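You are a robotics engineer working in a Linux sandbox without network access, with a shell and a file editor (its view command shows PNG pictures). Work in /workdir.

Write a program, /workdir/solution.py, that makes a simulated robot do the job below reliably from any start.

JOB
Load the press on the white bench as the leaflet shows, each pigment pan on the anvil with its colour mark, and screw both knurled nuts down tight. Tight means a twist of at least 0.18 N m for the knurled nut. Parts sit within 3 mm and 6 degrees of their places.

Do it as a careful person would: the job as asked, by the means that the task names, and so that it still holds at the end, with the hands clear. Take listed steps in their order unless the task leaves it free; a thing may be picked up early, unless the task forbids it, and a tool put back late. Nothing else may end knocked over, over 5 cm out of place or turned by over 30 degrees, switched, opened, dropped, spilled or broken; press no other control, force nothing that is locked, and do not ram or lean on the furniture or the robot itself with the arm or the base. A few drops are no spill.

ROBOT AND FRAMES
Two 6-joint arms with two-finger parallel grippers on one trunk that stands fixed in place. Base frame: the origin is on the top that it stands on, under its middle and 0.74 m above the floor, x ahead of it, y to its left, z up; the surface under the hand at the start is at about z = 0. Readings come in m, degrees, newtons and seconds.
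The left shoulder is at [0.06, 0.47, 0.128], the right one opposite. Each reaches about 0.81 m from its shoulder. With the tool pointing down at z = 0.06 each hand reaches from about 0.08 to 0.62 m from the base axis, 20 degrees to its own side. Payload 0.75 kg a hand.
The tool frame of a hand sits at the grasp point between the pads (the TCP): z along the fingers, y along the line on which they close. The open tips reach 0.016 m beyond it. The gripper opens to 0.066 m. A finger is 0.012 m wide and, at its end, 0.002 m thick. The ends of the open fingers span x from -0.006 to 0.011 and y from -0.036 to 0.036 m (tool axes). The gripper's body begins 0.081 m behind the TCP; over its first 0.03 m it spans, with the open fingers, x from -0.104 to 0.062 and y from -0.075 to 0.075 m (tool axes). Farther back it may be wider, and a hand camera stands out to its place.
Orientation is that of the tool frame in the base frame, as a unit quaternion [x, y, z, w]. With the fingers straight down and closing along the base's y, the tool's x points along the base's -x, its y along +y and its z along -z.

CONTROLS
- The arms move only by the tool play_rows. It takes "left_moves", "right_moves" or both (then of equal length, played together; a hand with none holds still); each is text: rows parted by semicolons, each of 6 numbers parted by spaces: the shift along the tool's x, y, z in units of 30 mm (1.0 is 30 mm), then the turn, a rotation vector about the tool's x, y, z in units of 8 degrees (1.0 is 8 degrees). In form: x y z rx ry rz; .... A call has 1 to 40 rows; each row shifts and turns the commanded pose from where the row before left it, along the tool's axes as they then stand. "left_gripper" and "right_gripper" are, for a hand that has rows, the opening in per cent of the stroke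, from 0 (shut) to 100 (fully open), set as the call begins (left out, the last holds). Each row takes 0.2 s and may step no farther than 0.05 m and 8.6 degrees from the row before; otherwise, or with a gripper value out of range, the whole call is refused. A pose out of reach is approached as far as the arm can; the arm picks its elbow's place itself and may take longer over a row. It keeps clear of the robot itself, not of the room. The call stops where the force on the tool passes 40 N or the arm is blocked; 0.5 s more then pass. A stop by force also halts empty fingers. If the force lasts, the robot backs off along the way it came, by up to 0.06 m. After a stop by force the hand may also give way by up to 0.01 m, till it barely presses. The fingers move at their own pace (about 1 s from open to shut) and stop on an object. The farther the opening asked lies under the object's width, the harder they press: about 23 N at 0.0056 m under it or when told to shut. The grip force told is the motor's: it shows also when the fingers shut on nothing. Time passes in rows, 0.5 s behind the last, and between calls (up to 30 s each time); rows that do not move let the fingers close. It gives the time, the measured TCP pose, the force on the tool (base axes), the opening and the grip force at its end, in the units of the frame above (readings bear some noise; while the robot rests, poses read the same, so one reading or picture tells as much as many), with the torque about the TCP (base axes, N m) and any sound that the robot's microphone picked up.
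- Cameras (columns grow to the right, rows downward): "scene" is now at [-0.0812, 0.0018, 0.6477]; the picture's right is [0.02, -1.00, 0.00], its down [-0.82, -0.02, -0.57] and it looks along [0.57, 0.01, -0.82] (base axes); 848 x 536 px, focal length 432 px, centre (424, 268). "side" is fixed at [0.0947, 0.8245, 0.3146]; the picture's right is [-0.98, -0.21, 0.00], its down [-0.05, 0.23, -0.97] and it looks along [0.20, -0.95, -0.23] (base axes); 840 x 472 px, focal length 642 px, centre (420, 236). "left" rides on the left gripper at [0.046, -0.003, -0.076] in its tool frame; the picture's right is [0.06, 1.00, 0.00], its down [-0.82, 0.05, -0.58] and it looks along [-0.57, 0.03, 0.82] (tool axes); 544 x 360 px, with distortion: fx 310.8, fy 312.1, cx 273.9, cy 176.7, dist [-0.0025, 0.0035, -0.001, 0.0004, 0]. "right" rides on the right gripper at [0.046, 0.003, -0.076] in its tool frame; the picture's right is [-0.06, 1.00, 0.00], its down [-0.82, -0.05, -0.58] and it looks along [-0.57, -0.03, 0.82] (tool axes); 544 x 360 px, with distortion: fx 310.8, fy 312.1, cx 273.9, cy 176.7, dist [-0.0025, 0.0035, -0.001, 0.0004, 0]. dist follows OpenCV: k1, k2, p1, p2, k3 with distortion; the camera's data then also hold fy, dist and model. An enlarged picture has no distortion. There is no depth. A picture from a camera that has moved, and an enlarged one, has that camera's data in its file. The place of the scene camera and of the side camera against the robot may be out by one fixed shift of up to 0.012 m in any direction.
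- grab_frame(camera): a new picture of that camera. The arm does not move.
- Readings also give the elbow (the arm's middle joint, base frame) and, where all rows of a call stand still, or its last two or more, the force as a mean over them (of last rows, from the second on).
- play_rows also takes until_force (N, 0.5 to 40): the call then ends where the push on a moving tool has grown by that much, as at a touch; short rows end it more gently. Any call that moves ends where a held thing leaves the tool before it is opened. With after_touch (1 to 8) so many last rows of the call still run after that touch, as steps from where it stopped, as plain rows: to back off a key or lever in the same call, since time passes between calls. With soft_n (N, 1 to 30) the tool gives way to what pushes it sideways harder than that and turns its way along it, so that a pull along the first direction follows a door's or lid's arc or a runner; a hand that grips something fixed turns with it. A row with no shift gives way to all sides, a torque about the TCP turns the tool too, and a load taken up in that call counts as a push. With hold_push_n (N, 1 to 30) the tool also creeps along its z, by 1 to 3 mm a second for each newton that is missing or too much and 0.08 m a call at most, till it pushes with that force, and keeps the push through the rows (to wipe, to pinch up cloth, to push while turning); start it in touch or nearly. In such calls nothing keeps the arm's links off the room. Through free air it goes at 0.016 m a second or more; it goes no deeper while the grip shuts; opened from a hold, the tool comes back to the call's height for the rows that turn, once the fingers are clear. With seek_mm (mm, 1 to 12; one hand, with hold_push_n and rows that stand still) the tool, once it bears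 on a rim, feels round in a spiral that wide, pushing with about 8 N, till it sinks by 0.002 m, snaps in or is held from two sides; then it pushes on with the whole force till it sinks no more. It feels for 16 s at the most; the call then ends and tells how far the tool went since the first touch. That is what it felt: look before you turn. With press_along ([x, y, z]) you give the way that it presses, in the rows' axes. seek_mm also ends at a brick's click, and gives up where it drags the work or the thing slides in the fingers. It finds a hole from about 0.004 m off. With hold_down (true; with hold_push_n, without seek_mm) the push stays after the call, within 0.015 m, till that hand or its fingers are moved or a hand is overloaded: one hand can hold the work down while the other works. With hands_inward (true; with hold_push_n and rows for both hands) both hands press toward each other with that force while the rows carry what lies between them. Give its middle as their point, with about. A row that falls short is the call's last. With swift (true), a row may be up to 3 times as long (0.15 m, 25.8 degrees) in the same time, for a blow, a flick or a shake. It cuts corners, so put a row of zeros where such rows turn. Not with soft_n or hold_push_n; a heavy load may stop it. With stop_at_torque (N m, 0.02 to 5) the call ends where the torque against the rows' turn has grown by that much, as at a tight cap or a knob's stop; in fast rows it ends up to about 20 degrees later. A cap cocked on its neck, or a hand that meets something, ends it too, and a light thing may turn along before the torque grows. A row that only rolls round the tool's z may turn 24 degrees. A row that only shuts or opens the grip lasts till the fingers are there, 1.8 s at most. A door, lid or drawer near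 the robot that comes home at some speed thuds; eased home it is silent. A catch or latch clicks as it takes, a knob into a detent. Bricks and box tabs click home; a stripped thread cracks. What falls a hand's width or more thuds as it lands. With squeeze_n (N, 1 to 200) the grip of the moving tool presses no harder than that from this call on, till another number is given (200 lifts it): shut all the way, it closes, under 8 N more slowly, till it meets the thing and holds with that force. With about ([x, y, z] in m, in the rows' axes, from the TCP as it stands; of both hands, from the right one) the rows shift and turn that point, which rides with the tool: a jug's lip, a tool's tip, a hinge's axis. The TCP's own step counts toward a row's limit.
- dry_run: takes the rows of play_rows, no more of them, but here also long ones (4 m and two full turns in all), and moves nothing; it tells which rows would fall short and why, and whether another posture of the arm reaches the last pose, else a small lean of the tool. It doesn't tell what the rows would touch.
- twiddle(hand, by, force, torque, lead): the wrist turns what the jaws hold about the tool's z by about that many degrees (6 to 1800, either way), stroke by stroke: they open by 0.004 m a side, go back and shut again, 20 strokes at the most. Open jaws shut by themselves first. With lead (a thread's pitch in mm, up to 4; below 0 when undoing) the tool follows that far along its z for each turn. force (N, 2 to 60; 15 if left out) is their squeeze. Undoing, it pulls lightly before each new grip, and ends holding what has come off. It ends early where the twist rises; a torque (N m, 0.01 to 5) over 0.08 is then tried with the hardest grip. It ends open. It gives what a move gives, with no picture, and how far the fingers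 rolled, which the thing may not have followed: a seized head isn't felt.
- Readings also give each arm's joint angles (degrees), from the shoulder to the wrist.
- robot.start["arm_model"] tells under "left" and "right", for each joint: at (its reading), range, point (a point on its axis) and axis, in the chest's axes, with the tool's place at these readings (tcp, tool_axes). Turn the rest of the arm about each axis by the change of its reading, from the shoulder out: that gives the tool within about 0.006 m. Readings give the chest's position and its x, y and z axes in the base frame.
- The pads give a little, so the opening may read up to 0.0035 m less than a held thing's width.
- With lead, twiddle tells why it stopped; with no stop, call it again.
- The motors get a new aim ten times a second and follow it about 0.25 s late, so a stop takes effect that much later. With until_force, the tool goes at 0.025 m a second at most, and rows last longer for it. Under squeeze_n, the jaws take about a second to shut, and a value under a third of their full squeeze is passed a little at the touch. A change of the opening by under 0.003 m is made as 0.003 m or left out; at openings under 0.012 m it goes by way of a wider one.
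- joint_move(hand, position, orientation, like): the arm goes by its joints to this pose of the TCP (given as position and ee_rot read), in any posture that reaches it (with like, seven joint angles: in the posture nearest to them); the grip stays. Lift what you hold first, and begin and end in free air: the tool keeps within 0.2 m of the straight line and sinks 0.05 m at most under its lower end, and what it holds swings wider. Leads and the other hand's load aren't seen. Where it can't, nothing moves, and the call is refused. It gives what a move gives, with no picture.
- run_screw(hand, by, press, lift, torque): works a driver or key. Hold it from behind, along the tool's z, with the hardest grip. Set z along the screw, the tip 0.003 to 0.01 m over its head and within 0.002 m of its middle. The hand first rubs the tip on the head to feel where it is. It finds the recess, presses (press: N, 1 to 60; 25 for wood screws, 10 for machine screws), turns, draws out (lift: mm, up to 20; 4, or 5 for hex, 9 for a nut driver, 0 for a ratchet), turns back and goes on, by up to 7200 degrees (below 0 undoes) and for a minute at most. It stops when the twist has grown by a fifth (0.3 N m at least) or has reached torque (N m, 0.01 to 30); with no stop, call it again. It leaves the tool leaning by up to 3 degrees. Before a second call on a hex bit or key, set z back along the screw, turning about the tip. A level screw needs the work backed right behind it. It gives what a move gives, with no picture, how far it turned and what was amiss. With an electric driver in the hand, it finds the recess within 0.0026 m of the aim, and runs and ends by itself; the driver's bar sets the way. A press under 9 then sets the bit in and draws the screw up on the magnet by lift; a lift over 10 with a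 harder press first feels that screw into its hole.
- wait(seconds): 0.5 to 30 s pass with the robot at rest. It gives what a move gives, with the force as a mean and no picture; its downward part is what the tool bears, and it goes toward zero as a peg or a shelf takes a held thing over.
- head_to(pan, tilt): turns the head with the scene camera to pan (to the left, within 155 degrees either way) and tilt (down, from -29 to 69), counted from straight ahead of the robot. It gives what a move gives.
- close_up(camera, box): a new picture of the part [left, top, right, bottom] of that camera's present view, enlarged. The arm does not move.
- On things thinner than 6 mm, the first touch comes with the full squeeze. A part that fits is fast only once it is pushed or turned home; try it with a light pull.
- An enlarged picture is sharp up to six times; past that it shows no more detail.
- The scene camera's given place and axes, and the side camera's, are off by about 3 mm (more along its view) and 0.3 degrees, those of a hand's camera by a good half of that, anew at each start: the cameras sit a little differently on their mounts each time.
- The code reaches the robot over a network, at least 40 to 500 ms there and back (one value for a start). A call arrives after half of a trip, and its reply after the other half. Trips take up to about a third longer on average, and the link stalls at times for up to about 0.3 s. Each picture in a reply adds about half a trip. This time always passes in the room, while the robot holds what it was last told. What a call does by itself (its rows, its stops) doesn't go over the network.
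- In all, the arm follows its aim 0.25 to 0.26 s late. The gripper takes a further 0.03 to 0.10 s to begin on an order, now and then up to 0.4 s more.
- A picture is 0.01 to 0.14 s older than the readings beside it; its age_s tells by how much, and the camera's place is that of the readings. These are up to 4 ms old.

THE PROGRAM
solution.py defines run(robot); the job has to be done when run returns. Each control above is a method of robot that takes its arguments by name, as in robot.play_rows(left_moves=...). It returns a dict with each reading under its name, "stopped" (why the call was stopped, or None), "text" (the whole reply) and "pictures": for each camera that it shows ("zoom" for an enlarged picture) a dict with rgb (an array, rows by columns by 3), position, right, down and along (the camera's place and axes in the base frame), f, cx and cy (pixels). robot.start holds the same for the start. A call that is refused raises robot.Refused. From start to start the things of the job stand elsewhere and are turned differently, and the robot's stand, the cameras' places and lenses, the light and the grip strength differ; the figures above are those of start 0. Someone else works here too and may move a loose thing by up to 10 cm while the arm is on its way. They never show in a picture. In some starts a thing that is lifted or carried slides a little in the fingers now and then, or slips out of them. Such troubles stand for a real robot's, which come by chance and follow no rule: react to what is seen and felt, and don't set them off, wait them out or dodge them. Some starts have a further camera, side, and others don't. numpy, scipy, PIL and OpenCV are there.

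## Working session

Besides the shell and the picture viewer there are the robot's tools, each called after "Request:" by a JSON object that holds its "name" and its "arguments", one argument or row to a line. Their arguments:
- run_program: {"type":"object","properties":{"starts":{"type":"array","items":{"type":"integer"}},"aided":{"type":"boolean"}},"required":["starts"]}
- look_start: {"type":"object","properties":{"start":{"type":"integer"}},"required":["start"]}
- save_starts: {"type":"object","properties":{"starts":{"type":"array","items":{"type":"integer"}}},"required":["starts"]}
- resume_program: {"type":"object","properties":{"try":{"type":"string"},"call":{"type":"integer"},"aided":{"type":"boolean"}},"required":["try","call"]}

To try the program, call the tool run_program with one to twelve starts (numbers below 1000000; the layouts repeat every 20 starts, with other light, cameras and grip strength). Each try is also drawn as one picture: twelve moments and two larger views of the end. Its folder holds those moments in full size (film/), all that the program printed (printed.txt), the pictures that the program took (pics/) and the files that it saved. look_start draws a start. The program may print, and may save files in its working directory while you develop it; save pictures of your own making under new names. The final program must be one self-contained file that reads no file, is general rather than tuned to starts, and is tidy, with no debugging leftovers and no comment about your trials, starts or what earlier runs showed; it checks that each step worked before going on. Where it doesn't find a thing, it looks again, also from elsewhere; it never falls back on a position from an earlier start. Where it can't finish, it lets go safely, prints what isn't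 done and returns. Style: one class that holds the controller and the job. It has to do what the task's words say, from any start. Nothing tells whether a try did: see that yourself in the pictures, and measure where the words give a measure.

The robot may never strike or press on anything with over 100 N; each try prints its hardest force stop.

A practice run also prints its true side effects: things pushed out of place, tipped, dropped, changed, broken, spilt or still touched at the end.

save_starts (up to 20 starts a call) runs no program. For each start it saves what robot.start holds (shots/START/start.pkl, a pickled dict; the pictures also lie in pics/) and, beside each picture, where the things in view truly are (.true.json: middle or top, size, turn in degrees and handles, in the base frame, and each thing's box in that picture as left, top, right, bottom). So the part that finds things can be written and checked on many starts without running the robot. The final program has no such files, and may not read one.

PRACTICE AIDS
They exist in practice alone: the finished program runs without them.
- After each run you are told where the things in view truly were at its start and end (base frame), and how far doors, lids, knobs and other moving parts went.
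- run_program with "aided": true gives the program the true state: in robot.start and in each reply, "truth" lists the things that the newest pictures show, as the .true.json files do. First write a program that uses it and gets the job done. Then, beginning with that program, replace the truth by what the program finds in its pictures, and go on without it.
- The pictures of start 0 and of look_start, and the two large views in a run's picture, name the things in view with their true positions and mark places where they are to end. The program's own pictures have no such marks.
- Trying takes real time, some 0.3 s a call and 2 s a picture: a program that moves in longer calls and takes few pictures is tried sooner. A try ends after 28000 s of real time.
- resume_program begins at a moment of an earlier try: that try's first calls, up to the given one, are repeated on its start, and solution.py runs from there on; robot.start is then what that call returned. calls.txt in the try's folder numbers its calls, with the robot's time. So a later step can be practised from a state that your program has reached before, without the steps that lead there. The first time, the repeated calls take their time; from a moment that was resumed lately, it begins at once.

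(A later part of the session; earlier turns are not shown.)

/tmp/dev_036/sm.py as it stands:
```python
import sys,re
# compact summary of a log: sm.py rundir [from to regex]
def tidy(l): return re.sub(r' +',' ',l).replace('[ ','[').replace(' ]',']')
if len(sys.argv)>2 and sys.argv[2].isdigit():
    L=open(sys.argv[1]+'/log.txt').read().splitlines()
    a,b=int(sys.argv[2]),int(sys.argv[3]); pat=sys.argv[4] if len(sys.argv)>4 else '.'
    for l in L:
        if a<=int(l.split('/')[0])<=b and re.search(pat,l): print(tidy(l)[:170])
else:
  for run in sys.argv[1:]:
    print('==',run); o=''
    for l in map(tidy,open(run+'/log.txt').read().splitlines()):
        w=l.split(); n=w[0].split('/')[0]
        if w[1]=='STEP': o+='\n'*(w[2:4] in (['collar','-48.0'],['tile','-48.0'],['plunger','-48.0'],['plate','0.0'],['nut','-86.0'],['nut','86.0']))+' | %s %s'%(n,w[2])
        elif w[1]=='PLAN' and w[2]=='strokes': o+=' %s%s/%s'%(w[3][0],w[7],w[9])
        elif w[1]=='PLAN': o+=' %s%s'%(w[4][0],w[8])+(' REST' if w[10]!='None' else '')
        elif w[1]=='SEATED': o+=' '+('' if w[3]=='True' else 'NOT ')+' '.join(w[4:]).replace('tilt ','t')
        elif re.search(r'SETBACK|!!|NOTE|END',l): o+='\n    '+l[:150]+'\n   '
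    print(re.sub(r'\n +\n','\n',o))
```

Request:
{"name": "run_program", "arguments": {
  "starts": [80,81,82,83,84,85,86,87,88,89,90,91]
}}

```text
start 80: the program ran to its end; ended at 1798 s after 788 calls; force stops 0; side effects: none; picture: runs/062_start80/film.png
truly, at the start (base frame, m): three pan press middle [0.297, -0.035, 0.046], turned 151.0 degrees; pan of loose green pigment middle [0.248, 0.177, 0.015], turned -97.0 degrees; die collar middle [0.345, 0.31, 0.015], turned -97.0 degrees; pressing tile middle [0.424, 0.3, 0.014], turned -97.0 degrees; brass plunger middle [0.27, -0.265, 0.021], turned -89.0 degrees; pan of loose purple pigment middle [0.265, 0.32, 0.015], turned -97.0 degrees; die collar middle [0.336, 0.238, 0.015], turned -97.0 degrees; pressing tile middle [0.415, 0.229, 0.014], turned -97.0 degrees; brass plunger middle [0.272, -0.325, 0.021], turned -89.0 degrees; pan of loose orange pigment middle [0.257, 0.248, 0.015], turned -97.0 degrees; die collar middle [0.327, 0.167, 0.015], turned -97.0 degrees; pressing tile middle [0.407, 0.157, 0.014], turned -97.0 degrees; brass plunger middle [0.273, -0.385, 0.021], turned -89.0 degrees; guide plate middle [0.389, -0.322, 0.022], turned -89.0 degrees; pressure bar middle [0.457, -0.321, 0.018], turned -89.0 degrees; knurled nut middle [0.324, -0.284, 0.012], turned -89.0 degrees
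truly, at the end (base frame, m): three pan press middle [0.297, -0.035, 0.046], turned 151.0 degrees; pan of loose green pigment middle [0.339, -0.058, 0.024], turned -96.0 degrees; die collar middle [0.256, -0.011, 0.025], turned -105.0 degrees; pressing tile middle [0.257, -0.012, 0.029], turned -90.0 degrees; brass plunger middle [0.34, -0.058, 0.049], turned -133.0 degrees; pan of loose purple pigment middle [0.297, -0.035, 0.024], turned -111.0 degrees; die collar middle [0.297, -0.034, 0.025], turned -79.0 degrees; pressing tile middle [0.297, -0.035, 0.029], turned -109.0 degrees; brass plunger middle [0.297, -0.035, 0.049], turned -88.0 degrees; pan of loose orange pigment middle [0.255, -0.011, 0.024], turned -82.0 degrees; die collar middle [0.34, -0.057, 0.025], turned -79.0 degrees; pressing tile middle [0.339, -0.058, 0.029], turned -115.0 degrees; guide plate middle [0.297, -0.035, 0.057], turned -29.0 degrees; pressure bar middle [0.298, -0.036, 0.071], turned -29.0 degrees; knurled nut middle [0.372, -0.077, 0.083], turned -161.0 degrees; knurled nut middle [0.222, 0.007, 0.083], turned -59.0 degrees
The press is loaded and both nuts are tight.

start 81: the program ran to its end; ended at 1781 s after 838 calls; force stops 0; side effects: none; picture: runs/062_start81/film.png
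truly, at the start (base frame, m): three pan press middle [0.287, -0.091, 0.046], turned -18.0 degrees; pan of loose green pigment middle [0.209, 0.081, 0.015], turned -82.0 degrees; die collar middle [0.269, 0.234, 0.015], turned -82.0 degrees; pressing tile middle [0.348, 0.244, 0.014], turned -82.0 degrees; brass plunger middle [0.208, -0.362, 0.021], turned -85.0 degrees; pan of loose purple pigment middle [0.19, 0.223, 0.015], turned -82.0 degrees; die collar middle [0.278, 0.162, 0.015], turned -82.0 degrees; pressing tile middle [0.358, 0.173, 0.014], turned -82.0 degrees; brass plunger middle [0.213, -0.421, 0.021], turned -85.0 degrees; pan of loose orange pigment middle [0.199, 0.152, 0.015], turned -82.0 degrees; die collar middle [0.288, 0.091, 0.015], turned -82.0 degrees; pressing tile middle [0.367, 0.101, 0.014], turned -82.0 degrees; brass plunger middle [0.218, -0.481, 0.021], turned -85.0 degrees; guide plate middle [0.329, -0.411, 0.022], turned -85.0 degrees; pressure bar middle [0.397, -0.405, 0.018], turned -85.0 degrees; knurled nut middle [0.262, -0.377, 0.012], turned -85.0 degrees
truly, at the end (base frame, m): three pan press middle [0.287, -0.091, 0.046], turned -18.0 degrees; pan of loose green pigment middle [0.242, -0.076, 0.024], turned 4.0 degrees; die collar middle [0.332, -0.107, 0.025], turned -116.0 degrees; pressing tile middle [0.332, -0.108, 0.029], turned 124.0 degrees; brass plunger middle [0.242, -0.078, 0.049], turned -118.0 degrees; pan of loose purple pigment middle [0.288, -0.091, 0.024], turned -71.0 degrees; die collar middle [0.288, -0.091, 0.025], turned -71.0 degrees; pressing tile middle [0.288, -0.09, 0.029], turned -100.0 degrees; brass plunger middle [0.288, -0.091, 0.049], turned -88.0 degrees; pan of loose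 orange pigment middle [0.333, -0.107, 0.024], turned -161.0 degrees; die collar middle [0.242, -0.077, 0.025], turned -12.0 degrees; pressing tile middle [0.242, -0.076, 0.029], turned -42.0 degrees; brass plunger middle [0.333, -0.106, 0.049], turned -118.0 degrees; guide plate middle [0.288, -0.092, 0.057], turned 162.0 degrees; pressure bar middle [0.287, -0.091, 0.071], turned 162.0 degrees; knurled nut middle [0.205, -0.065, 0.083], turned -64.0 degrees
The press is loaded and both nuts are tight.

start 82: the program ran to its end; ended at 1927 s after 807 calls; force stops 0; side effects: none; picture: runs/062_start82/film.png
truly, at the start (base frame, m): three pan press middle [0.31, 0.037, 0.046], turned -107.0 degrees; pan of loose green pigment middle [0.222, 0.251, 0.015], turned -90.0 degrees; die collar middle [0.303, 0.395, 0.015], turned -90.0 degrees; pressing tile middle [0.383, 0.395, 0.014], turned -90.0 degrees; brass plunger middle [0.215, -0.234, 0.021], turned -90.0 degrees; pan of loose purple pigment middle [0.223, 0.395, 0.015], turned -90.0 degrees; die collar middle [0.302, 0.323, 0.015], turned -90.0 degrees; pressing tile middle [0.382, 0.323, 0.014], turned -90.0 degrees; brass plunger middle [0.215, -0.294, 0.021], turned -90.0 degrees; pan of loose orange pigment middle [0.222, 0.323, 0.015], turned -90.0 degrees; die collar middle [0.302, 0.251, 0.015], turned -90.0 degrees; pressing tile middle [0.382, 0.251, 0.014], turned -90.0 degrees; brass plunger middle [0.215, -0.354, 0.021], turned -90.0 degrees; guide plate middle [0.332, -0.294, 0.022], turned -90.0 degrees; pressure bar middle [0.4, -0.294, 0.018], turned -90.0 degrees; knurled nut middle [0.268, -0.254, 0.012], turned -90.0 degrees
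truly, at the end (base frame, m): three pan press middle [0.311, 0.037, 0.046], turned -107.0 degrees; pan of loose green pigment middle [0.324, 0.082, 0.024], turned -156.0 degrees; die collar middle [0.297, -0.009, 0.025], turned 177.0 degrees; pressing tile middle [0.297, -0.01, 0.029], turned 175.0 degrees; brass plunger middle [0.325, 0.083, 0.049], turned -78.0 degrees; pan of loose purple pigment middle [0.31, 0.036, 0.024], turned -152.0 degrees; die collar middle [0.31, 0.036, 0.025], turned -137.0 degrees; pressing tile middle [0.31, 0.035, 0.029], turned -139.0 degrees; brass plunger middle [0.31, 0.037, 0.049], turned -77.0 degrees; pan of loose orange pigment middle [0.297, -0.01, 0.024], turned -164.0 degrees; die collar middle [0.325, 0.083, 0.025], turned -138.0 degrees; pressing tile middle [0.325, 0.083, 0.029], turned -154.0 degrees; brass plunger middle [0.297, -0.008, 0.049], turned -48.0 degrees; guide plate middle [0.31, 0.037, 0.057], turned -107.0 degrees; pressure bar middle [0.31, 0.036, 0.071], turned -107.0 degrees; knurled nut middle [0.336, 0.119, 0.083], turned -29.0 degrees
The press is loaded and both nuts are tight.

start 83: the program ran to its end; ended at 1785 s after 821 calls; force stops 0; side effects: none; picture: runs/062_start83/film.png
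truly, at the start (base frame, m): three pan press middle [0.279, 0.058, 0.046], turned -147.0 degrees; pan of loose green pigment middle [0.212, 0.257, 0.015], turned -97.0 degrees; die collar middle [0.308, 0.391, 0.015], turned -97.0 degrees; pressing tile middle [0.387, 0.382, 0.014], turned -97.0 degrees; brass plunger middle [0.221, -0.198, 0.021], turned -93.0 degrees; pan of loose purple pigment middle [0.228, 0.4, 0.015], turned -97.0 degrees; die collar middle [0.299, 0.32, 0.015], turned -97.0 degrees; pressing tile middle [0.379, 0.31, 0.014], turned -97.0 degrees; brass plunger middle [0.218, -0.258, 0.021], turned -93.0 degrees; pan of loose orange pigment middle [0.22, 0.329, 0.015], turned -97.0 degrees; die collar middle [0.291, 0.248, 0.015], turned -97.0 degrees; pressing tile middle [0.371, 0.239, 0.014], turned -97.0 degrees; brass plunger middle [0.215, -0.318, 0.021], turned -93.0 degrees; guide plate middle [0.335, -0.264, 0.022], turned -93.0 degrees; pressure bar middle [0.403, -0.268, 0.018], turned -93.0 degrees; knurled nut middle [0.273, -0.221, 0.012], turned -93.0 degrees
truly, at the end (base frame, m): three pan press middle [0.28, 0.057, 0.046], turned -147.0 degrees; pan of loose green pigment middle [0.32, 0.083, 0.024], turned -19.0 degrees; die collar middle [0.24, 0.031, 0.025], turned 131.0 degrees; pressing tile middle [0.239, 0.031, 0.029], turned 131.0 degrees; brass plunger middle [0.321, 0.084, 0.049], turned -91.0 degrees; pan of loose purple pigment middle [0.279, 0.058, 0.024], turned -78.0 degrees; die collar middle [0.28, 0.058, 0.025], turned 167.0 degrees; pressing tile middle [0.28, 0.058, 0.029], turned -109.0 degrees; brass plunger middle [0.28, 0.059, 0.049], turned -132.0 degrees; pan of loose orange pigment middle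 [0.239, 0.031, 0.024], turned 161.0 degrees; die collar middle [0.32, 0.084, 0.025], turned 12.0 degrees; pressing tile middle [0.32, 0.085, 0.029], turned -12.0 degrees; guide plate middle [0.28, 0.058, 0.057], turned -147.0 degrees; pressure bar middle [0.28, 0.058, 0.071], turned -148.0 degrees; knurled nut middle [0.352, 0.104, 0.083], turned -60.0 degrees; knurled nut middle [0.207, 0.011, 0.083], turned -85.0 degrees
The press is loaded and both nuts are tight.

start 84: the program ran to its end; ended at 1875 s after 806 calls; force stops 0; side effects: none; picture: runs/062_start84/film.png
truly, at the start (base frame, m): three pan press middle [0.22, -0.041, 0.046], turned 144.0 degrees; pan of loose green pigment middle [0.269, 0.169, 0.015], turned -92.0 degrees; die collar middle [0.354, 0.31, 0.015], turned -92.0 degrees; pressing tile middle [0.434, 0.308, 0.014], turned -92.0 degrees; brass plunger middle [0.262, -0.247, 0.021], turned -92.0 degrees; pan of loose purple pigment middle [0.274, 0.313, 0.015], turned -92.0 degrees; die collar middle [0.351, 0.238, 0.015], turned -92.0 degrees; pressing tile middle [0.431, 0.236, 0.014], turned -92.0 degrees; brass plunger middle [0.259, -0.307, 0.021], turned -92.0 degrees; pan of loose orange pigment middle [0.271, 0.241, 0.015], turned -92.0 degrees; die collar middle [0.349, 0.166, 0.015], turned -92.0 degrees; pressing tile middle [0.429, 0.164, 0.014], turned -92.0 degrees; brass plunger middle [0.257, -0.367, 0.021], turned -92.0 degrees; guide plate middle [0.376, -0.312, 0.022], turned -92.0 degrees; pressure bar middle [0.444, -0.315, 0.018], turned -92.0 degrees; knurled nut middle [0.314, -0.269, 0.012], turned -92.0 degrees
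truly, at the end (base frame, m): three pan press middle [0.22, -0.04, 0.046], turned 144.0 degrees; pan of loose green pigment middle [0.259, -0.068, 0.024], turned -85.0 degrees; die collar middle [0.182, -0.012, 0.025], turned -98.0 degrees; pressing tile middle [0.182, -0.011, 0.029], turned -99.0 degrees; brass plunger middle [0.259, -0.068, 0.049], turned -9.0 degrees; pan of loose purple pigment middle [0.22, -0.04, 0.024], turned -97.0 degrees; die collar middle [0.221, -0.04, 0.025], turned -90.0 degrees; pressing tile middle [0.22, -0.041, 0.029], turned -111.0 degrees; brass plunger middle [0.221, -0.04, 0.049], turned -38.0 degrees; pan of loose orange pigment middle [0.182, -0.011, 0.024], turned -82.0 degrees; die collar middle [0.259, -0.068, 0.025], turned -83.0 degrees; pressing tile middle [0.259, -0.068, 0.029], turned -97.0 degrees; brass plunger middle [0.182, -0.013, 0.049], turned 37.0 degrees; guide plate middle [0.221, -0.04, 0.057], turned -36.0 degrees; pressure bar middle [0.221, -0.039, 0.071], turned -36.0 degrees; knurled nut middle [0.29, -0.091, 0.083], turned -105.0 degrees
The press is loaded and both nuts are tight.

start 85: the program ran to its end; ended at 1624 s after 753 calls; force stops 0; side effects: none; picture: runs/062_start85/film.png
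truly, at the start (base frame, m): three pan press middle [0.22, 0.0, 0.046], turned -17.0 degrees; pan of loose green pigment middle [0.266, 0.186, 0.015], turned -88.0 degrees; die collar middle [0.342, 0.332, 0.015], turned -88.0 degrees; pressing tile middle [0.422, 0.335, 0.014], turned -88.0 degrees; brass plunger middle [0.262, -0.19, 0.021], turned -90.0 degrees; pan of loose purple pigment middle [0.262, 0.33, 0.015], turned -88.0 degrees; die collar middle [0.344, 0.26, 0.015], turned -88.0 degrees; pressing tile middle [0.424, 0.263, 0.014], turned -88.0 degrees; brass plunger middle [0.262, -0.25, 0.021], turned -90.0 degrees; pan of loose orange pigment middle [0.264, 0.258, 0.015], turned -88.0 degrees; die collar middle [0.346, 0.188, 0.015], turned -88.0 degrees; pressing tile middle [0.426, 0.191, 0.014], turned -88.0 degrees; brass plunger middle [0.262, -0.31, 0.021], turned -90.0 degrees; guide plate middle [0.379, -0.25, 0.022], turned -90.0 degrees; pressure bar middle [0.447, -0.25, 0.018], turned -90.0 degrees; knurled nut middle [0.315, -0.21, 0.012], turned -90.0 degrees
truly, at the end (base frame, m): three pan press middle [0.221, 0.001, 0.046], turned -17.0 degrees; pan of loose green pigment middle [0.174, 0.016, 0.024], turned -57.0 degrees; die collar middle [0.267, -0.012, 0.025], turned -69.0 degrees; pressing tile middle [0.267, -0.011, 0.029], turned -87.0 degrees; brass plunger middle [0.175, 0.015, 0.049], turned 13.0 degrees; pan of loose purple pigment middle [0.221, 0.001, 0.024], turned -74.0 degrees; die collar middle [0.222, 0.002, 0.025], turned -39.0 degrees; pressing tile middle [0.221, 0.002, 0.029], turned -92.0 degrees; brass plunger middle [0.221, 0.002, 0.049], turned -136.0 degrees; pan of loose orange pigment middle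 [0.267, -0.012, 0.024], turned -75.0 degrees; die collar middle [0.175, 0.016, 0.025], turned -44.0 degrees; pressing tile middle [0.174, 0.017, 0.029], turned -60.0 degrees; brass plunger middle [0.268, -0.013, 0.049], turned -137.0 degrees; guide plate middle [0.221, 0.001, 0.057], turned 164.0 degrees; pressure bar middle [0.22, 0.001, 0.071], turned 163.0 degrees; knurled nut middle [0.139, 0.026, 0.083], turned -88.0 degrees
The press is loaded and both nuts are tight.

start 86: the program ran to its end; ended at 1765 s after 795 calls; force stops 0; side effects: none; picture: runs/062_start86/film.png
truly, at the start (base frame, m): three pan press middle [0.24, -0.006, 0.046], turned -162.0 degrees; pan of loose green pigment middle [0.263, 0.164, 0.015], turned -82.0 degrees; die collar middle [0.323, 0.318, 0.015], turned -82.0 degrees; pressing tile middle [0.402, 0.329, 0.014], turned -82.0 degrees; brass plunger middle [0.265, -0.248, 0.021], turned -94.0 degrees; pan of loose purple pigment middle [0.243, 0.307, 0.015], turned -82.0 degrees; die collar middle [0.333, 0.247, 0.015], turned -82.0 degrees; pressing tile middle [0.412, 0.258, 0.014], turned -82.0 degrees; brass plunger middle [0.261, -0.307, 0.021], turned -94.0 degrees; pan of loose orange pigment middle [0.253, 0.235, 0.015], turned -82.0 degrees; die collar middle [0.343, 0.175, 0.015], turned -82.0 degrees; pressing tile middle [0.422, 0.186, 0.014], turned -82.0 degrees; brass plunger middle [0.257, -0.367, 0.021], turned -94.0 degrees; guide plate middle [0.378, -0.315, 0.022], turned -94.0 degrees; pressure bar middle [0.446, -0.319, 0.018], turned -94.0 degrees; knurled nut middle [0.316, -0.271, 0.012], turned -94.0 degrees
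truly, at the end (base frame, m): three pan press middle [0.24, -0.007, 0.046], turned -163.0 degrees; pan of loose green pigment middle [0.286, 0.008, 0.024], turned -16.0 degrees; die collar middle [0.194, -0.021, 0.025], turned -152.0 degrees; pressing tile middle [0.194, -0.022, 0.029], turned 143.0 degrees; brass plunger middle [0.287, 0.007, 0.049], turned -137.0 degrees; pan of loose purple pigment middle [0.24, -0.007, 0.024], turned -64.0 degrees; die collar middle [0.24, -0.007, 0.025], turned -18.0 degrees; pressing tile middle [0.24, -0.007, 0.029], turned -110.0 degrees; brass plunger middle [0.241, -0.007, 0.049], turned -122.0 degrees; pan of loose orange pigment middle [0.194, -0.021, 0.024], turned 145.0 degrees; die collar middle [0.286, 0.008, 0.025], turned -4.0 degrees; pressing tile middle [0.285, 0.009, 0.029], turned -20.0 degrees; brass plunger middle [0.194, -0.021, 0.049], turned -107.0 degrees; guide plate middle [0.241, -0.007, 0.057], turned -162.0 degrees; pressure bar middle [0.24, -0.008, 0.071], turned -163.0 degrees; knurled nut middle [0.322, 0.019, 0.083], turned -101.0 degrees
The press is loaded and both nuts are tight.

start 87: the program ran to its end; ended at 1945 s after 872 calls; force stops 0; side effects: none; picture: runs/062_start87/film.png
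truly, at the start (base frame, m): three pan press middle [0.337, 0.082, 0.046], turned 126.0 degrees; pan of loose green pigment middle [0.279, 0.285, 0.015], turned -88.0 degrees; die collar middle [0.353, 0.432, 0.015], turned -88.0 degrees; pressing tile middle [0.433, 0.435, 0.014], turned -88.0 degrees; brass plunger middle [0.264, -0.155, 0.021], turned -87.0 degrees; pan of loose purple pigment middle [0.273, 0.429, 0.015], turned -88.0 degrees; die collar middle [0.356, 0.36, 0.015], turned -88.0 degrees; pressing tile middle [0.436, 0.363, 0.014], turned -88.0 degrees; brass plunger middle [0.267, -0.215, 0.021], turned -87.0 degrees; pan of loose orange pigment middle [0.276, 0.357, 0.015], turned -88.0 degrees; die collar middle [0.359, 0.288, 0.015], turned -88.0 degrees; pressing tile middle [0.439, 0.291, 0.014], turned -88.0 degrees; brass plunger middle [0.271, -0.275, 0.021], turned -87.0 degrees; guide plate middle [0.384, -0.208, 0.022], turned -87.0 degrees; pressure bar middle [0.452, -0.204, 0.018], turned -87.0 degrees; knurled nut middle [0.318, -0.172, 0.012], turned -87.0 degrees
truly, at the end (base frame, m): three pan press middle [0.337, 0.082, 0.046], turned 126.0 degrees; pan of loose green pigment middle [0.365, 0.043, 0.024], turned -100.0 degrees; die collar middle [0.31, 0.121, 0.025], turned -129.0 degrees; pressing tile middle [0.311, 0.121, 0.029], turned -144.0 degrees; brass plunger middle [0.366, 0.044, 0.049], turned -141.0 degrees; pan of loose purple pigment middle [0.338, 0.081, 0.024], turned -120.0 degrees; die collar middle [0.338, 0.082, 0.025], turned -83.0 degrees; pressing tile middle [0.337, 0.081, 0.029], turned -128.0 degrees; brass plunger middle [0.337, 0.083, 0.049], turned -122.0 degrees; pan of loose orange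 pigment middle [0.31, 0.121, 0.024], turned -113.0 degrees; die collar middle [0.365, 0.043, 0.025], turned -76.0 degrees; pressing tile middle [0.365, 0.044, 0.029], turned -102.0 degrees; brass plunger middle [0.309, 0.121, 0.049], turned 9.0 degrees; guide plate middle [0.337, 0.082, 0.057], turned -54.0 degrees; pressure bar middle [0.338, 0.082, 0.071], turned -55.0 degrees; knurled nut middle [0.387, 0.012, 0.083], turned -143.0 degrees
The press is loaded and both nuts are tight.

start 88: the program ran to its end; ended at 2238 s after 958 calls; force stops 0; side effects: none; picture: runs/062_start88/film.png
truly, at the start (base frame, m): three pan press middle [0.308, 0.119, 0.046], turned -18.0 degrees; pan of loose green pigment middle [0.248, 0.284, 0.015], turned -84.0 degrees; die collar middle [0.314, 0.436, 0.015], turned -84.0 degrees; pressing tile middle [0.393, 0.443, 0.014], turned -84.0 degrees; brass plunger middle [0.26, -0.171, 0.021], turned -91.0 degrees; pan of loose purple pigment middle [0.234, 0.428, 0.015], turned -84.0 degrees; die collar middle [0.321, 0.364, 0.015], turned -84.0 degrees; pressing tile middle [0.4, 0.372, 0.014], turned -84.0 degrees; brass plunger middle [0.259, -0.231, 0.021], turned -91.0 degrees; pan of loose orange pigment middle [0.241, 0.356, 0.015], turned -84.0 degrees; die collar middle [0.328, 0.292, 0.015], turned -84.0 degrees; pressing tile middle [0.407, 0.3, 0.014], turned -84.0 degrees; brass plunger middle [0.259, -0.291, 0.021], turned -91.0 degrees; guide plate middle [0.376, -0.232, 0.022], turned -91.0 degrees; pressure bar middle [0.444, -0.233, 0.018], turned -91.0 degrees; knurled nut middle [0.313, -0.192, 0.012], turned -91.0 degrees
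truly, at the end (base frame, m): three pan press middle [0.308, 0.118, 0.046], turned -18.0 degrees; pan of loose green pigment middle [0.263, 0.133, 0.024], turned -57.0 degrees; die collar middle [0.355, 0.105, 0.025], turned -88.0 degrees; pressing tile middle [0.354, 0.105, 0.029], turned -102.0 degrees; brass plunger middle [0.263, 0.132, 0.049], turned 12.0 degrees; pan of loose purple pigment middle [0.308, 0.118, 0.024], turned -88.0 degrees; die collar middle [0.309, 0.118, 0.025], turned -42.0 degrees; pressing tile middle [0.31, 0.117, 0.029], turned -103.0 degrees; brass plunger middle [0.309, 0.118, 0.049], turned -4.0 degrees; pan of loose orange pigment middle [0.355, 0.104, 0.024], turned -72.0 degrees; die collar middle [0.263, 0.133, 0.025], turned -42.0 degrees; pressing tile middle [0.264, 0.133, 0.029], turned -58.0 degrees; brass plunger middle [0.354, 0.104, 0.049], turned 42.0 degrees; guide plate middle [0.309, 0.119, 0.057], turned -18.0 degrees; pressure bar middle [0.308, 0.119, 0.071], turned -18.0 degrees; knurled nut middle [0.226, 0.145, 0.083], turned -45.0 degrees
The press is loaded and both nuts are tight.

start 89: the program ran to its end; ended at 2693 s after 1304 calls; force stops 0; side effects: none; picture: runs/062_start89/film.png
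truly, at the start (base frame, m): three pan press middle [0.372, -0.026, 0.046], turned 130.0 degrees; pan of loose green pigment middle [0.268, 0.178, 0.015], turned -91.0 degrees; die collar middle [0.352, 0.32, 0.015], turned -91.0 degrees; pressing tile middle [0.431, 0.318, 0.014], turned -91.0 degrees; brass plunger middle [0.259, -0.237, 0.021], turned -93.0 degrees; pan of loose purple pigment middle [0.272, 0.322, 0.015], turned -91.0 degrees; die collar middle [0.35, 0.248, 0.015], turned -91.0 degrees; pressing tile middle [0.43, 0.246, 0.014], turned -91.0 degrees; brass plunger middle [0.256, -0.297, 0.021], turned -93.0 degrees; pan of loose orange pigment middle [0.27, 0.25, 0.015], turned -91.0 degrees; die collar middle [0.348, 0.176, 0.015], turned -91.0 degrees; pressing tile middle [0.428, 0.174, 0.014], turned -91.0 degrees; brass plunger middle [0.253, -0.357, 0.021], turned -93.0 degrees; guide plate middle [0.373, -0.303, 0.022], turned -93.0 degrees; pressure bar middle [0.441, -0.306, 0.018], turned -93.0 degrees; knurled nut middle [0.311, -0.26, 0.012], turned -93.0 degrees
truly, at the end (base frame, m): three pan press middle [0.373, -0.026, 0.046], turned 131.0 degrees; pan of loose green pigment middle [0.404, -0.063, 0.024], turned -81.0 degrees; die collar middle [0.342, 0.011, 0.025], turned -110.0 degrees; pressing tile middle [0.341, 0.01, 0.029], turned -112.0 degrees; brass plunger middle [0.405, -0.063, 0.049], turned -22.0 degrees; pan of loose purple pigment middle [0.372, -0.025, 0.024], turned -127.0 degrees; die collar middle [0.372, -0.026, 0.025], turned -112.0 degrees; pressing tile middle [0.372, -0.026, 0.029], turned -127.0 degrees; pan of loose orange pigment middle [0.342, 0.01, 0.024], turned -97.0 degrees; die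 collar middle [0.404, -0.063, 0.025], turned -81.0 degrees; pressing tile middle [0.404, -0.063, 0.029], turned -96.0 degrees; guide plate middle [0.372, -0.026, 0.057], turned -49.0 degrees; pressure bar middle [0.372, -0.025, 0.071], turned -49.0 degrees; knurled nut middle [0.429, -0.091, 0.083], turned -104.0 degrees; knurled nut middle [0.317, 0.039, 0.083], turned -76.0 degrees; right press part tray middle [0.351, -0.302, 0.007], turned -93.0 degrees
The press is loaded and both nuts are tight.

start 90: the program ran to its end; ended at 2143 s after 904 calls; force stops 0; side effects: none; picture: runs/062_start90/film.png
truly, at the start (base frame, m): three pan press middle [0.309, -0.078, 0.046], turned 89.0 degrees; pan of loose green pigment middle [0.21, 0.129, 0.015], turned -83.0 degrees; die collar middle [0.273, 0.281, 0.015], turned -83.0 degrees; pressing tile middle [0.352, 0.29, 0.014], turned -83.0 degrees; brass plunger middle [0.204, -0.293, 0.021], turned -88.0 degrees; pan of loose purple pigment middle [0.193, 0.272, 0.015], turned -83.0 degrees; die collar middle [0.281, 0.209, 0.015], turned -83.0 degrees; pressing tile middle [0.36, 0.218, 0.014], turned -83.0 degrees; brass plunger middle [0.206, -0.353, 0.021], turned -88.0 degrees; pan of loose orange pigment middle [0.201, 0.2, 0.015], turned -83.0 degrees; die collar middle [0.289, 0.138, 0.015], turned -83.0 degrees; pressing tile middle [0.369, 0.147, 0.014], turned -83.0 degrees; brass plunger middle [0.208, -0.413, 0.021], turned -88.0 degrees; guide plate middle [0.323, -0.349, 0.022], turned -88.0 degrees; pressure bar middle [0.391, -0.347, 0.018], turned -88.0 degrees; knurled nut middle [0.258, -0.311, 0.012], turned -88.0 degrees
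truly, at the end (base frame, m): three pan press middle [0.31, -0.078, 0.046], turned 89.0 degrees; pan of loose green pigment middle [0.31, -0.126, 0.024], turned 140.0 degrees; die collar middle [0.311, -0.031, 0.025], turned -136.0 degrees; pressing tile middle [0.311, -0.031, 0.029], turned -142.0 degrees; pan of loose purple pigment middle [0.31, -0.078, 0.024], turned -83.0 degrees; die collar middle [0.311, -0.078, 0.025], turned -85.0 degrees; pressing tile middle [0.312, -0.079, 0.029], turned -100.0 degrees; brass plunger middle [0.31, -0.078, 0.049], turned -72.0 degrees; pan of loose orange pigment middle [0.311, -0.031, 0.024], turned 36.0 degrees; die collar middle [0.31, -0.126, 0.025], turned -110.0 degrees; pressing tile middle [0.31, -0.125, 0.029], turned -150.0 degrees; brass plunger middle [0.311, -0.03, 0.049], turned -14.0 degrees; guide plate middle [0.31, -0.078, 0.057], turned 90.0 degrees; pressure bar middle [0.31, -0.079, 0.071], turned -90.0 degrees; knurled nut middle [0.309, -0.164, 0.083], turned -94.0 degrees; knurled nut middle [0.311, 0.008, 0.083], turned -77.0 degrees
The press is loaded and both nuts are tight.

start 91: the program ran to its end; ended at 2072 s after 778 calls; force stops 0; side effects: none; picture: runs/062_start91/film.png
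truly, at the start (base frame, m): three pan press middle [0.178, -0.074, 0.046], turned 126.0 degrees; pan of loose green pigment middle [0.211, 0.141, 0.015], turned -84.0 degrees; die collar middle [0.277, 0.292, 0.015], turned -84.0 degrees; pressing tile middle [0.356, 0.299, 0.014], turned -84.0 degrees; brass plunger middle [0.212, -0.29, 0.021], turned -90.0 degrees; pan of loose purple pigment middle [0.197, 0.284, 0.015], turned -84.0 degrees; die collar middle [0.283, 0.22, 0.015], turned -84.0 degrees; pressing tile middle [0.363, 0.228, 0.014], turned -84.0 degrees; brass plunger middle [0.212, -0.35, 0.021], turned -90.0 degrees; pan of loose orange pigment middle [0.204, 0.212, 0.015], turned -84.0 degrees; die collar middle [0.29, 0.148, 0.015], turned -84.0 degrees; pressing tile middle [0.37, 0.156, 0.014], turned -84.0 degrees; brass plunger middle [0.212, -0.41, 0.021], turned -90.0 degrees; guide plate middle [0.331, -0.235, 0.022], turned 89.0 degrees; pressure bar middle [0.397, -0.35, 0.018], turned -90.0 degrees; knurled nut middle [0.265, -0.31, 0.012], turned -90.0 degrees
truly, at the end (base frame, m): three pan press middle [0.178, -0.074, 0.046], turned 126.0 degrees; pan of loose green pigment middle [0.205, -0.113, 0.024], turned -94.0 degrees; die collar middle [0.15, -0.035, 0.025], turned -94.0 degrees; pressing tile middle [0.15, -0.035, 0.029], turned -109.0 degrees; brass plunger middle [0.206, -0.113, 0.049], turned -24.0 degrees; pan of loose purple pigment middle [0.177, -0.074, 0.024], turned -123.0 degrees; die collar middle [0.177, -0.074, 0.025], turned -109.0 degrees; pressing tile middle [0.177, -0.073, 0.029], turned -130.0 degrees; brass plunger middle [0.178, -0.073, 0.049], turned -38.0 degrees; pan of loose orange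 pigment middle [0.149, -0.035, 0.024], turned -93.0 degrees; die collar middle [0.205, -0.113, 0.025], turned -94.0 degrees; pressing tile middle [0.205, -0.113, 0.029], turned -114.0 degrees; brass plunger middle [0.15, -0.035, 0.049], turned 22.0 degrees; guide plate middle [0.178, -0.073, 0.057], turned 126.0 degrees; pressure bar middle [0.178, -0.073, 0.071], turned -54.0 degrees; knurled nut middle [0.228, -0.143, 0.083], turned -94.0 degrees
The press is loaded and both nuts are tight.
```

```bash
cd /workdir/dev; for d in ../runs/062_*; do echo $d; grep -h "SETBACK\|NOTE lies\|NOTE found\|SEATED.*False" $d/log.txt | cut -c1-120 | head -24; done; grep "SEATED plunger" ../runs/062_start89/log.txt
```

```text
../runs/062_start80
439/910 SETBACK the knurled nut is not in sight
446/918 NOTE found [('nut', [264, -235, 4], 0)]
450/934 NOTE lies nut [ 264. -235.    5.] tilt 0 on press [-65. 185.] True 
../runs/062_start81
../runs/062_start82
../runs/062_start83
312/643 SETBACK the plunger has slipped out of the fingers
319/650 NOTE found [('plunger', [205, -260, 4], 0)]
323/664 NOTE lies plunger [ 205. -260.    4.] tilt 0 on press [230. 223.] True 
../runs/062_start84
158/354 SETBACK the collar is not in sight
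165/364 NOTE found [('collar', [280, 277, 4], 0)]
169/377 NOTE lies collar [281. 277.   3.] tilt 0 on press [ 142. -291.] True 
../runs/062_start85
../runs/062_start86
157/324 SETBACK the collar is not in sight
164/333 NOTE found [('collar', [275, 261, 4], 0)]
168/348 NOTE lies collar [275. 261.   3.] tilt 0 on press [-112. -242.] True 
../runs/062_start87
304/607 SETBACK the plunger is not in sight
311/617 NOTE found [('plunger', [329, -222, 4], 0)]
315/632 NOTE lies plunger [ 329. -222.    4.] tilt 0 on press [-240.  180.] True 
../runs/062_start88
../runs/062_start89
503/1029 SEATED bar False [-0.6  0.3  2.3] tilt 2.4
525/1069 SETBACK the pressure bar has not found both posts
548/1113 SETBACK the pressure bar has not found both posts
579/1162 SEATED bar False [-1.7  0.5  2.7] tilt 2.4
611/1224 SETBACK the pressure bar has not found both posts
637/1276 SETBACK the pressure bar has not found both posts
684/1355 SEATED bar False [1.3 0.2 3. ] tilt 3.3
719/1425 SETBACK the pressure bar has not found both posts
742/1469 SETBACK the pressure bar has not found both posts
770/1511 SEATED bar False [-0.7  2.   2.9] tilt 3.9
800/1581 SETBACK the pressure bar has not found both posts
../runs/062_start90
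256/590 SETBACK the tile has slipped out of the fingers
263/599 NOTE found [('tile', [154, -4, 6], 15)]
267/613 NOTE lies tile [156.  -5.   4.] tilt 0 on press [ 75. 153.] True 
372/854 SETBACK the plunger is not in sight
379/863 NOTE found [('plunger', [259, -264, 4], 0)]
383/882 NOTE lies plunger [ 260. -264.    3.] tilt 0 on press [-182.   46.] True 
492/1114 SETBACK the guide plate has slipped out of the fingers
499/1122 NOTE found [('plate', [134, -85, 13], 0)]
502/1148 NOTE lies plate [138. -86.  -0.] tilt 1 on press [ -5. 169.] True 
../runs/062_start91
352/741 SEATED plunger True [-1.3  0.2 -0.3] tilt 0.1
384/808 SEATED plunger True [-0.1  0.7 -0.3] tilt 0.1
415/872 SEATED plunger True [-0.1 -0.8 -0.5] tilt 0.6
```

View /workdir/runs/062_start89/film.png

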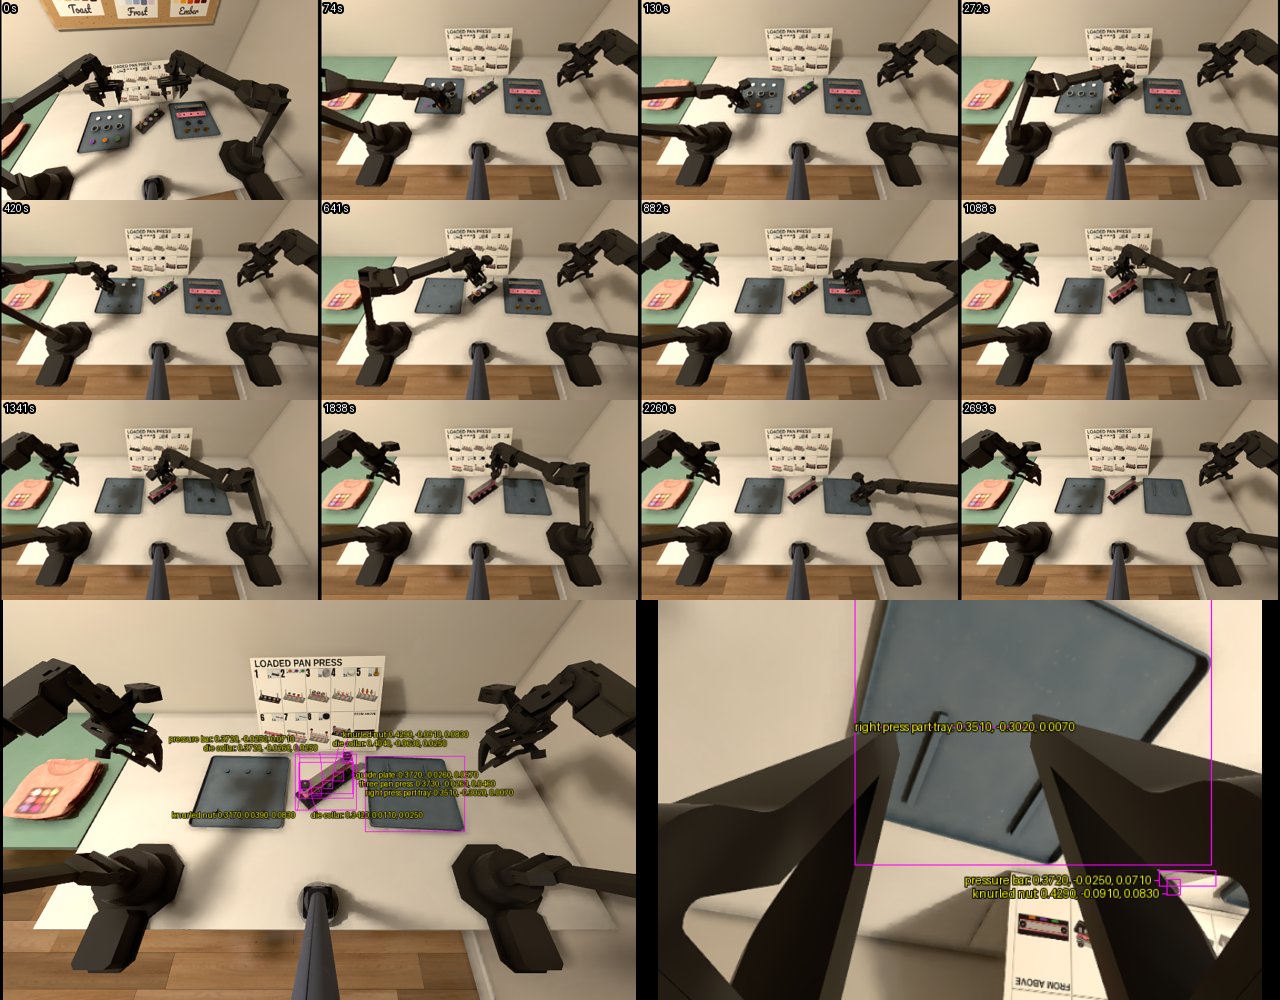

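```bash
cd /workdir/dev; python3 sm.py ../runs/062_start89 478 526 | cut -c1-135 | grep -v " ap \|settle\|travel" | head -90; grep "SEATED bar" ../runs/06[12]*/log.txt ../runs/058*/log.txt | cut -c9-100
```

```text
478/994 look press
479/994 see press ok 0.63/44/1 [0.2 0.2 -0. 0.1 0. -0.] sd [0.8 0.8 0.9 0.3 0.3 0.3]
479/994 err [3.8 -4.6 -0.4 -0.7 2. 1.1]
480/997 look press
481/997 see press ok 0.60/67/3 [0.3 0.2 -0. 0.2 -0.2 -0.2] sd [0.8 0.5 0.9 0.3 0.3 0.2]
481/997 err [3.9 -4.7 -0.5 -0.7 1.9 1.2]
481/997 insert
486/1009 see bar ok 0.77/90/2 [-0.7 0.1 0. -0.1 -0.2 -0.2] sd [0.8 0.1 0.6 0.6 1. 0.1]
486/1009 held [-1.6 0. -1.2 0.6 7.9 -0.1]
487/1011 lower 2.5
488/1013 pl [372.4 -22.9 109.1] F [0.8 2.4 2.4] w23.3
489/1014 pl [372.9 -22.6 107.3] F [0.2 0.7 2.8] w23.3
490/1015 pl [373. -22.9 103.8] F [1. 1.2 2.3] w23.3
490/1015 lower -> -0.7
491/1015 see bar ok 0.78/90/3 [-0.8 0.1 0.6 -0.3 0.1 -0.1] sd [0.9 0.1 0.6 0.5 1. 0.1]
491/1015 held [-1. 0.2 -1.6 0.9 8. -0.1]
491/1015 slide_down
491/1015 lower 3 9
492/1017 pl [372.1 -24.1 99.9] F [-4.1 -6.1 -0.7] w23.3
493/1018 pl [372.5 -21.8 98.4] F [0.6 0.2 3.3] w23.3
494/1019 pl [372.3 -22.3 94.3] F [-4.5 -6.1 -0.2] w23.3
495/1020 pl [372.8 -22.1 91.3] F [0. -0.7 2.9] w23.3
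496/1022 pl [372.5 -21.9 89.7] F [-0.1 -0.3 3.5] w23.3
497/1023 pl [372.5 -22.1 84.6] F [1.7 1.9 2.1] w23.3
498/1024 pl [372.6 -22.5 84.2] F [-0.6 -1.1 1.8] w23.3
499/1026 pl [372.6 -22.7 82.7] F [1.7 0.8 4.7] w23.3
499/1026 lower -> 0.0
499/1026 lower 3.5 12 0
499/1026 lower -> 0.0
499/1026 set_grip 35.0
500/1028 pl [373. -22.3 81.1] F [1.4 2.6 3.2] w35.4
501/1029 mv 4 z105.8 miss [1.7 -2.9 -5.6 -0.7 0.3 -0.6] bias [-2.1 2.7 1.8 0.2 -0.1 0.3] F [2.4 3.2 -5.3] w35.4 post [42. 84. 77.]
501/1029 look press
502/1029 see press ok 0.80/119/1 [0.6 -0.3 -0.3 -0.1 0. 0.] sd [1.1 0.9 0.9 0.3 0.3 0.4]
502/1029 err [4.1 -5. -0.3 -0.8 1.9 1.2]
503/1029 see bar ok 0.63/85/5 [-1. 0.4 3.4 -0.1 2.4 -0.5] sd [1.5 1.5 1.7 3. 3. 1.]
503/1029 SEATED bar False [-0.6 0.3 2.3] tilt 2.4
503/1029 PLAN bar 0.0 right cost 1.6 lean 8 rest None 0.0s
503/1029 pick 1.1018554195879701e-16
504/1032 mv 7 z148.4 miss [-1.1 0.9 -10. -0.7 0.8 -0.4] bias [0. 0. 0. 0. 0. 0.] F [5.4 5.7 -2.8] w35.4 post [35. 91. 75.]
504/1032 look bar
505/1032 see bar ok 0.72/85/23 [-4.5 0.4 6.7 0.2 0.8 -0.3] sd [2.5 2.2 1. 1.1 0.5 1.]
505/1032 see press ok 0.77/146/2 [1.2 -0.6 -0.9 -0.2 -0.2 -0.2] sd [1. 1. 0.9 0.3 0.3 0.2]
505/1032 err [4. -5.2 -2. -0.8 2. 1.3]
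507/1037 see bar ok 0.61/88/8 [1. -0.5 0.9 -0.1 -0.4 0.] sd [1.2 0.5 0.7 0.9 0.4 0.2]
508/1040 set_grip 0
509/1041 pl [373.3 -25.5 89.] F [-0.1 -0.4 6.5] w23.3
510/1043 mv 5 z124.0 miss [-0.7 -0.5 -2.1 -0.2 0.2 -0.3] bias [0. 0. 0. 0. 0. 0.] F [4.3 4.2 -7.5] w23.3 post [40. 86. 75.]
510/1043 sight
511/1046 mv 8 z135.0 miss [-2. 1.1 1.6 0. -0.1 -0.3] bias [0. 0. 0. 0. 0. 0.] F [-0.1 -0.2 2.8] w23.3 post [62. 78. 77.]
512/1046 see bar ok 0.87/92/25 [0.5 -0.2 -4.2 -0.3 -2.9 0.5] sd [0.8 0.6 0.8 1. 1.4 1.5]
512/1046 held [-0.7 -0.1 3.5 -0. 5. -0.3]
512/1046 look press
513/1046 see press ok 0.67/47/3 [-0.2 0.6 -1.9 0.5 0. 0.1] sd [1.2 1.1 1.1 0.3 0.4 0.2]
513/1046 err [4. -4.5 -1.6 -0.6 1.9 1.3]
514/1050 look press
515/1050 see press ok 0.77/42/1 [-0.1 -0.4 0.2 -0.1 0.1 -0.] sd [0.9 0.8 1. 0.3 0.4 0.2]
515/1050 err [3.8 -4.7 -1.7 -0.6 2. 1.3]
516/1054 look press
517/1054 see press ok 0.60/77/9 [1.4 -0.5 -0.8 -0.3 -0.2 0.2] sd [0.8 0.5 0.9 0.3 0.3 0.2]
517/1054 err [4.2 -5.4 -1.2 -0.9 2. 1.2]
517/1054 insert
520/1060 see bar ok 0.77/92/6 [0.4 0.1 -1.3 -0.4 -0.4 -0.2] sd [0.8 0.1 0.7 0.7 1. 0.1]
520/1060 held [-0.6 0. 4.4 0.3 4.7 -0.2]
522/1065 lower 2.5
523/1066 pl [372.5 -22. 115.2] F [-4.2 -6.5 2.1] w23.3
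524/1068 pl [372.6 -21.4 114.9] F [0.7 1.1 6.5] w23.3
525/1069 pl [372.6 -21.4 114.9] F [4.5 7.1 12.6] w23.3
525/1069 lower -> 4.8
525/1069 SETBACK the pressure bar has not found both posts
526/1071 mv 4 z144.9 miss [0.5 0.1 -9.7 -0.7 0.6 0.] bias [-1.2 1.2 2.5 0.1 0.1 -0.2] F [-0.9 -2.3 -6.6] w23.3 post [34. 92. 74.]
526/1071 sight
061_start68/log.txt:576/1163 SEATED bar True [-0.7 -0.1 -0.6] tilt 0.3
061_start69/log.txt:486/997 SEATED bar True [ 0.2 -0.  -1. ] tilt 0.7
061_start70/log.txt:547/1335 SEATED bar True [-1.  -0.2 -0.6] tilt 0.2
061_start71/log.txt:470/957 SEATED bar True [ 0.3  0.3 -0.7] tilt 0.6
061_start72/log.txt:619/1291 SEATED bar False [-0.3  1.   3.7] tilt 3.3
061_start72/log.txt:669/1381 SEATED bar True [-0.2 -0.4 -0.8] tilt 0.6
061_start73/log.txt:492/968 SEATED bar True [1.2 0.6 1. ] tilt 1.8
061_start74/log.txt:509/986 SEATED bar True [ 0.7 -0.   0.1] tilt 0.5
061_start75/log.txt:432/814 SEATED bar True [-0.2 -0.1 -0.7] tilt 0.7
061_start76/log.txt:602/1296 SEATED bar True [-0.4 -0.3 -1. ] tilt 1.5
061_start77/log.txt:436/863 SEATED bar True [ 0.4 -0.1  0.5] tilt 0.6
061_start78/log.txt:483/952 SEATED bar True [ 0.1  0.7 -0.3] tilt 0.2
061_start79/log.txt:488/995 SEATED bar True [ 0.5  0.7 -1.4] tilt 0.5
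062_start80/log.txt:436/903 SEATED bar True [-0.2  0.9 -0.5] tilt 0.6
062_start81/log.txt:495/984 SEATED bar True [ 0.5  0.7 -0.5] tilt 0.9
062_start82/log.txt:452/996 SEATED bar True [ 0.6 -0.3  0.1] tilt 0.9
062_start83/log.txt:461/916 SEATED bar True [-0.   0.5 -0.4] tilt 0.2
062_start84/log.txt:487/1036 SEATED bar True [-0.  -0.4 -0.2] tilt 0.1
062_start85/log.txt:429/824 SEATED bar True [ 0.  -0.5 -0.7] tilt 0.0
062_start86/log.txt:447/905 SEATED bar True [ 0.7  0.8 -0.4] tilt 0.1
062_start87/log.txt:540/1083 SEATED bar True [-0.3 -0.  -0.5] tilt 0.4
062_start88/log.txt:587/1282 SEATED bar True [-0.8 -0.1 -1.2] tilt 0.4
062_start89/log.txt:503/1029 SEATED bar False [-0.6  0.3  2.3] tilt 2.4
062_start89/log.txt:579/1162 SEATED bar False [-1.7  0.5  2.7] tilt 2.4
062_start89/log.txt:684/1355 SEATED bar False [1.3 0.2 3. ] tilt 3.3
062_start89/log.txt:770/1511 SEATED bar False [-0.7  2.   2.9] tilt 3.9
062_start89/log.txt:865/1692 SEATED bar True [ 1.   0.4 -0.9] tilt 0.6
062_start90/log.txt:605/1335 SEATED bar True [-0.9 -0.  -0.7] tilt 0.2
062_start91/log.txt:441/1079 SEATED bar True [-0.2 -0.5 -0.9] tilt 0.8
058_start56/log.txt:564/1135 SEATED bar True [-0.1 -0.8 -0.7] tilt 0.4
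058_start57/log.txt:464/968 SEATED bar True [ 0.1 -0.1 -0. ] tilt 0.8
058_start58/log.txt:493/993 SEATED bar True [ 0.3  0.3 -0.4] tilt 0.3
058_start59/log.txt:513/1073 SEATED bar True [-0.1 -0.1 -0.7] tilt 0.2
058_start60/log.txt:456/1098 SEATED bar True [-0.4  0.4 -0.9] tilt 0.7
058_start61/log.txt:482/1125 SEATED bar True [ 0.   0.2 -0.4] tilt 3.4
058_start62/log.txt:513/1264 SEATED bar True [ 0.8 -0.5 -0.1] tilt 1.0
058_start63/log.txt:459/893 SEATED bar True [ 0.5 -0.4  0.3] tilt 3.9
058_start64/log.txt:452/1012 SEATED bar True [-0.2  0.6 -0.1] tilt 1.0
058_start65/log.txt:471/980 SEATED bar True [-0.5  0.  -0.6] tilt 0.2
058_start66/log.txt:424/823 SEATED bar True [ 0.3  0.4 -0.2] tilt 0.4
058_start67/log.txt:691/1718 SEATED bar True [ 0.3 -0.2 -1.1] tilt 1.1
```

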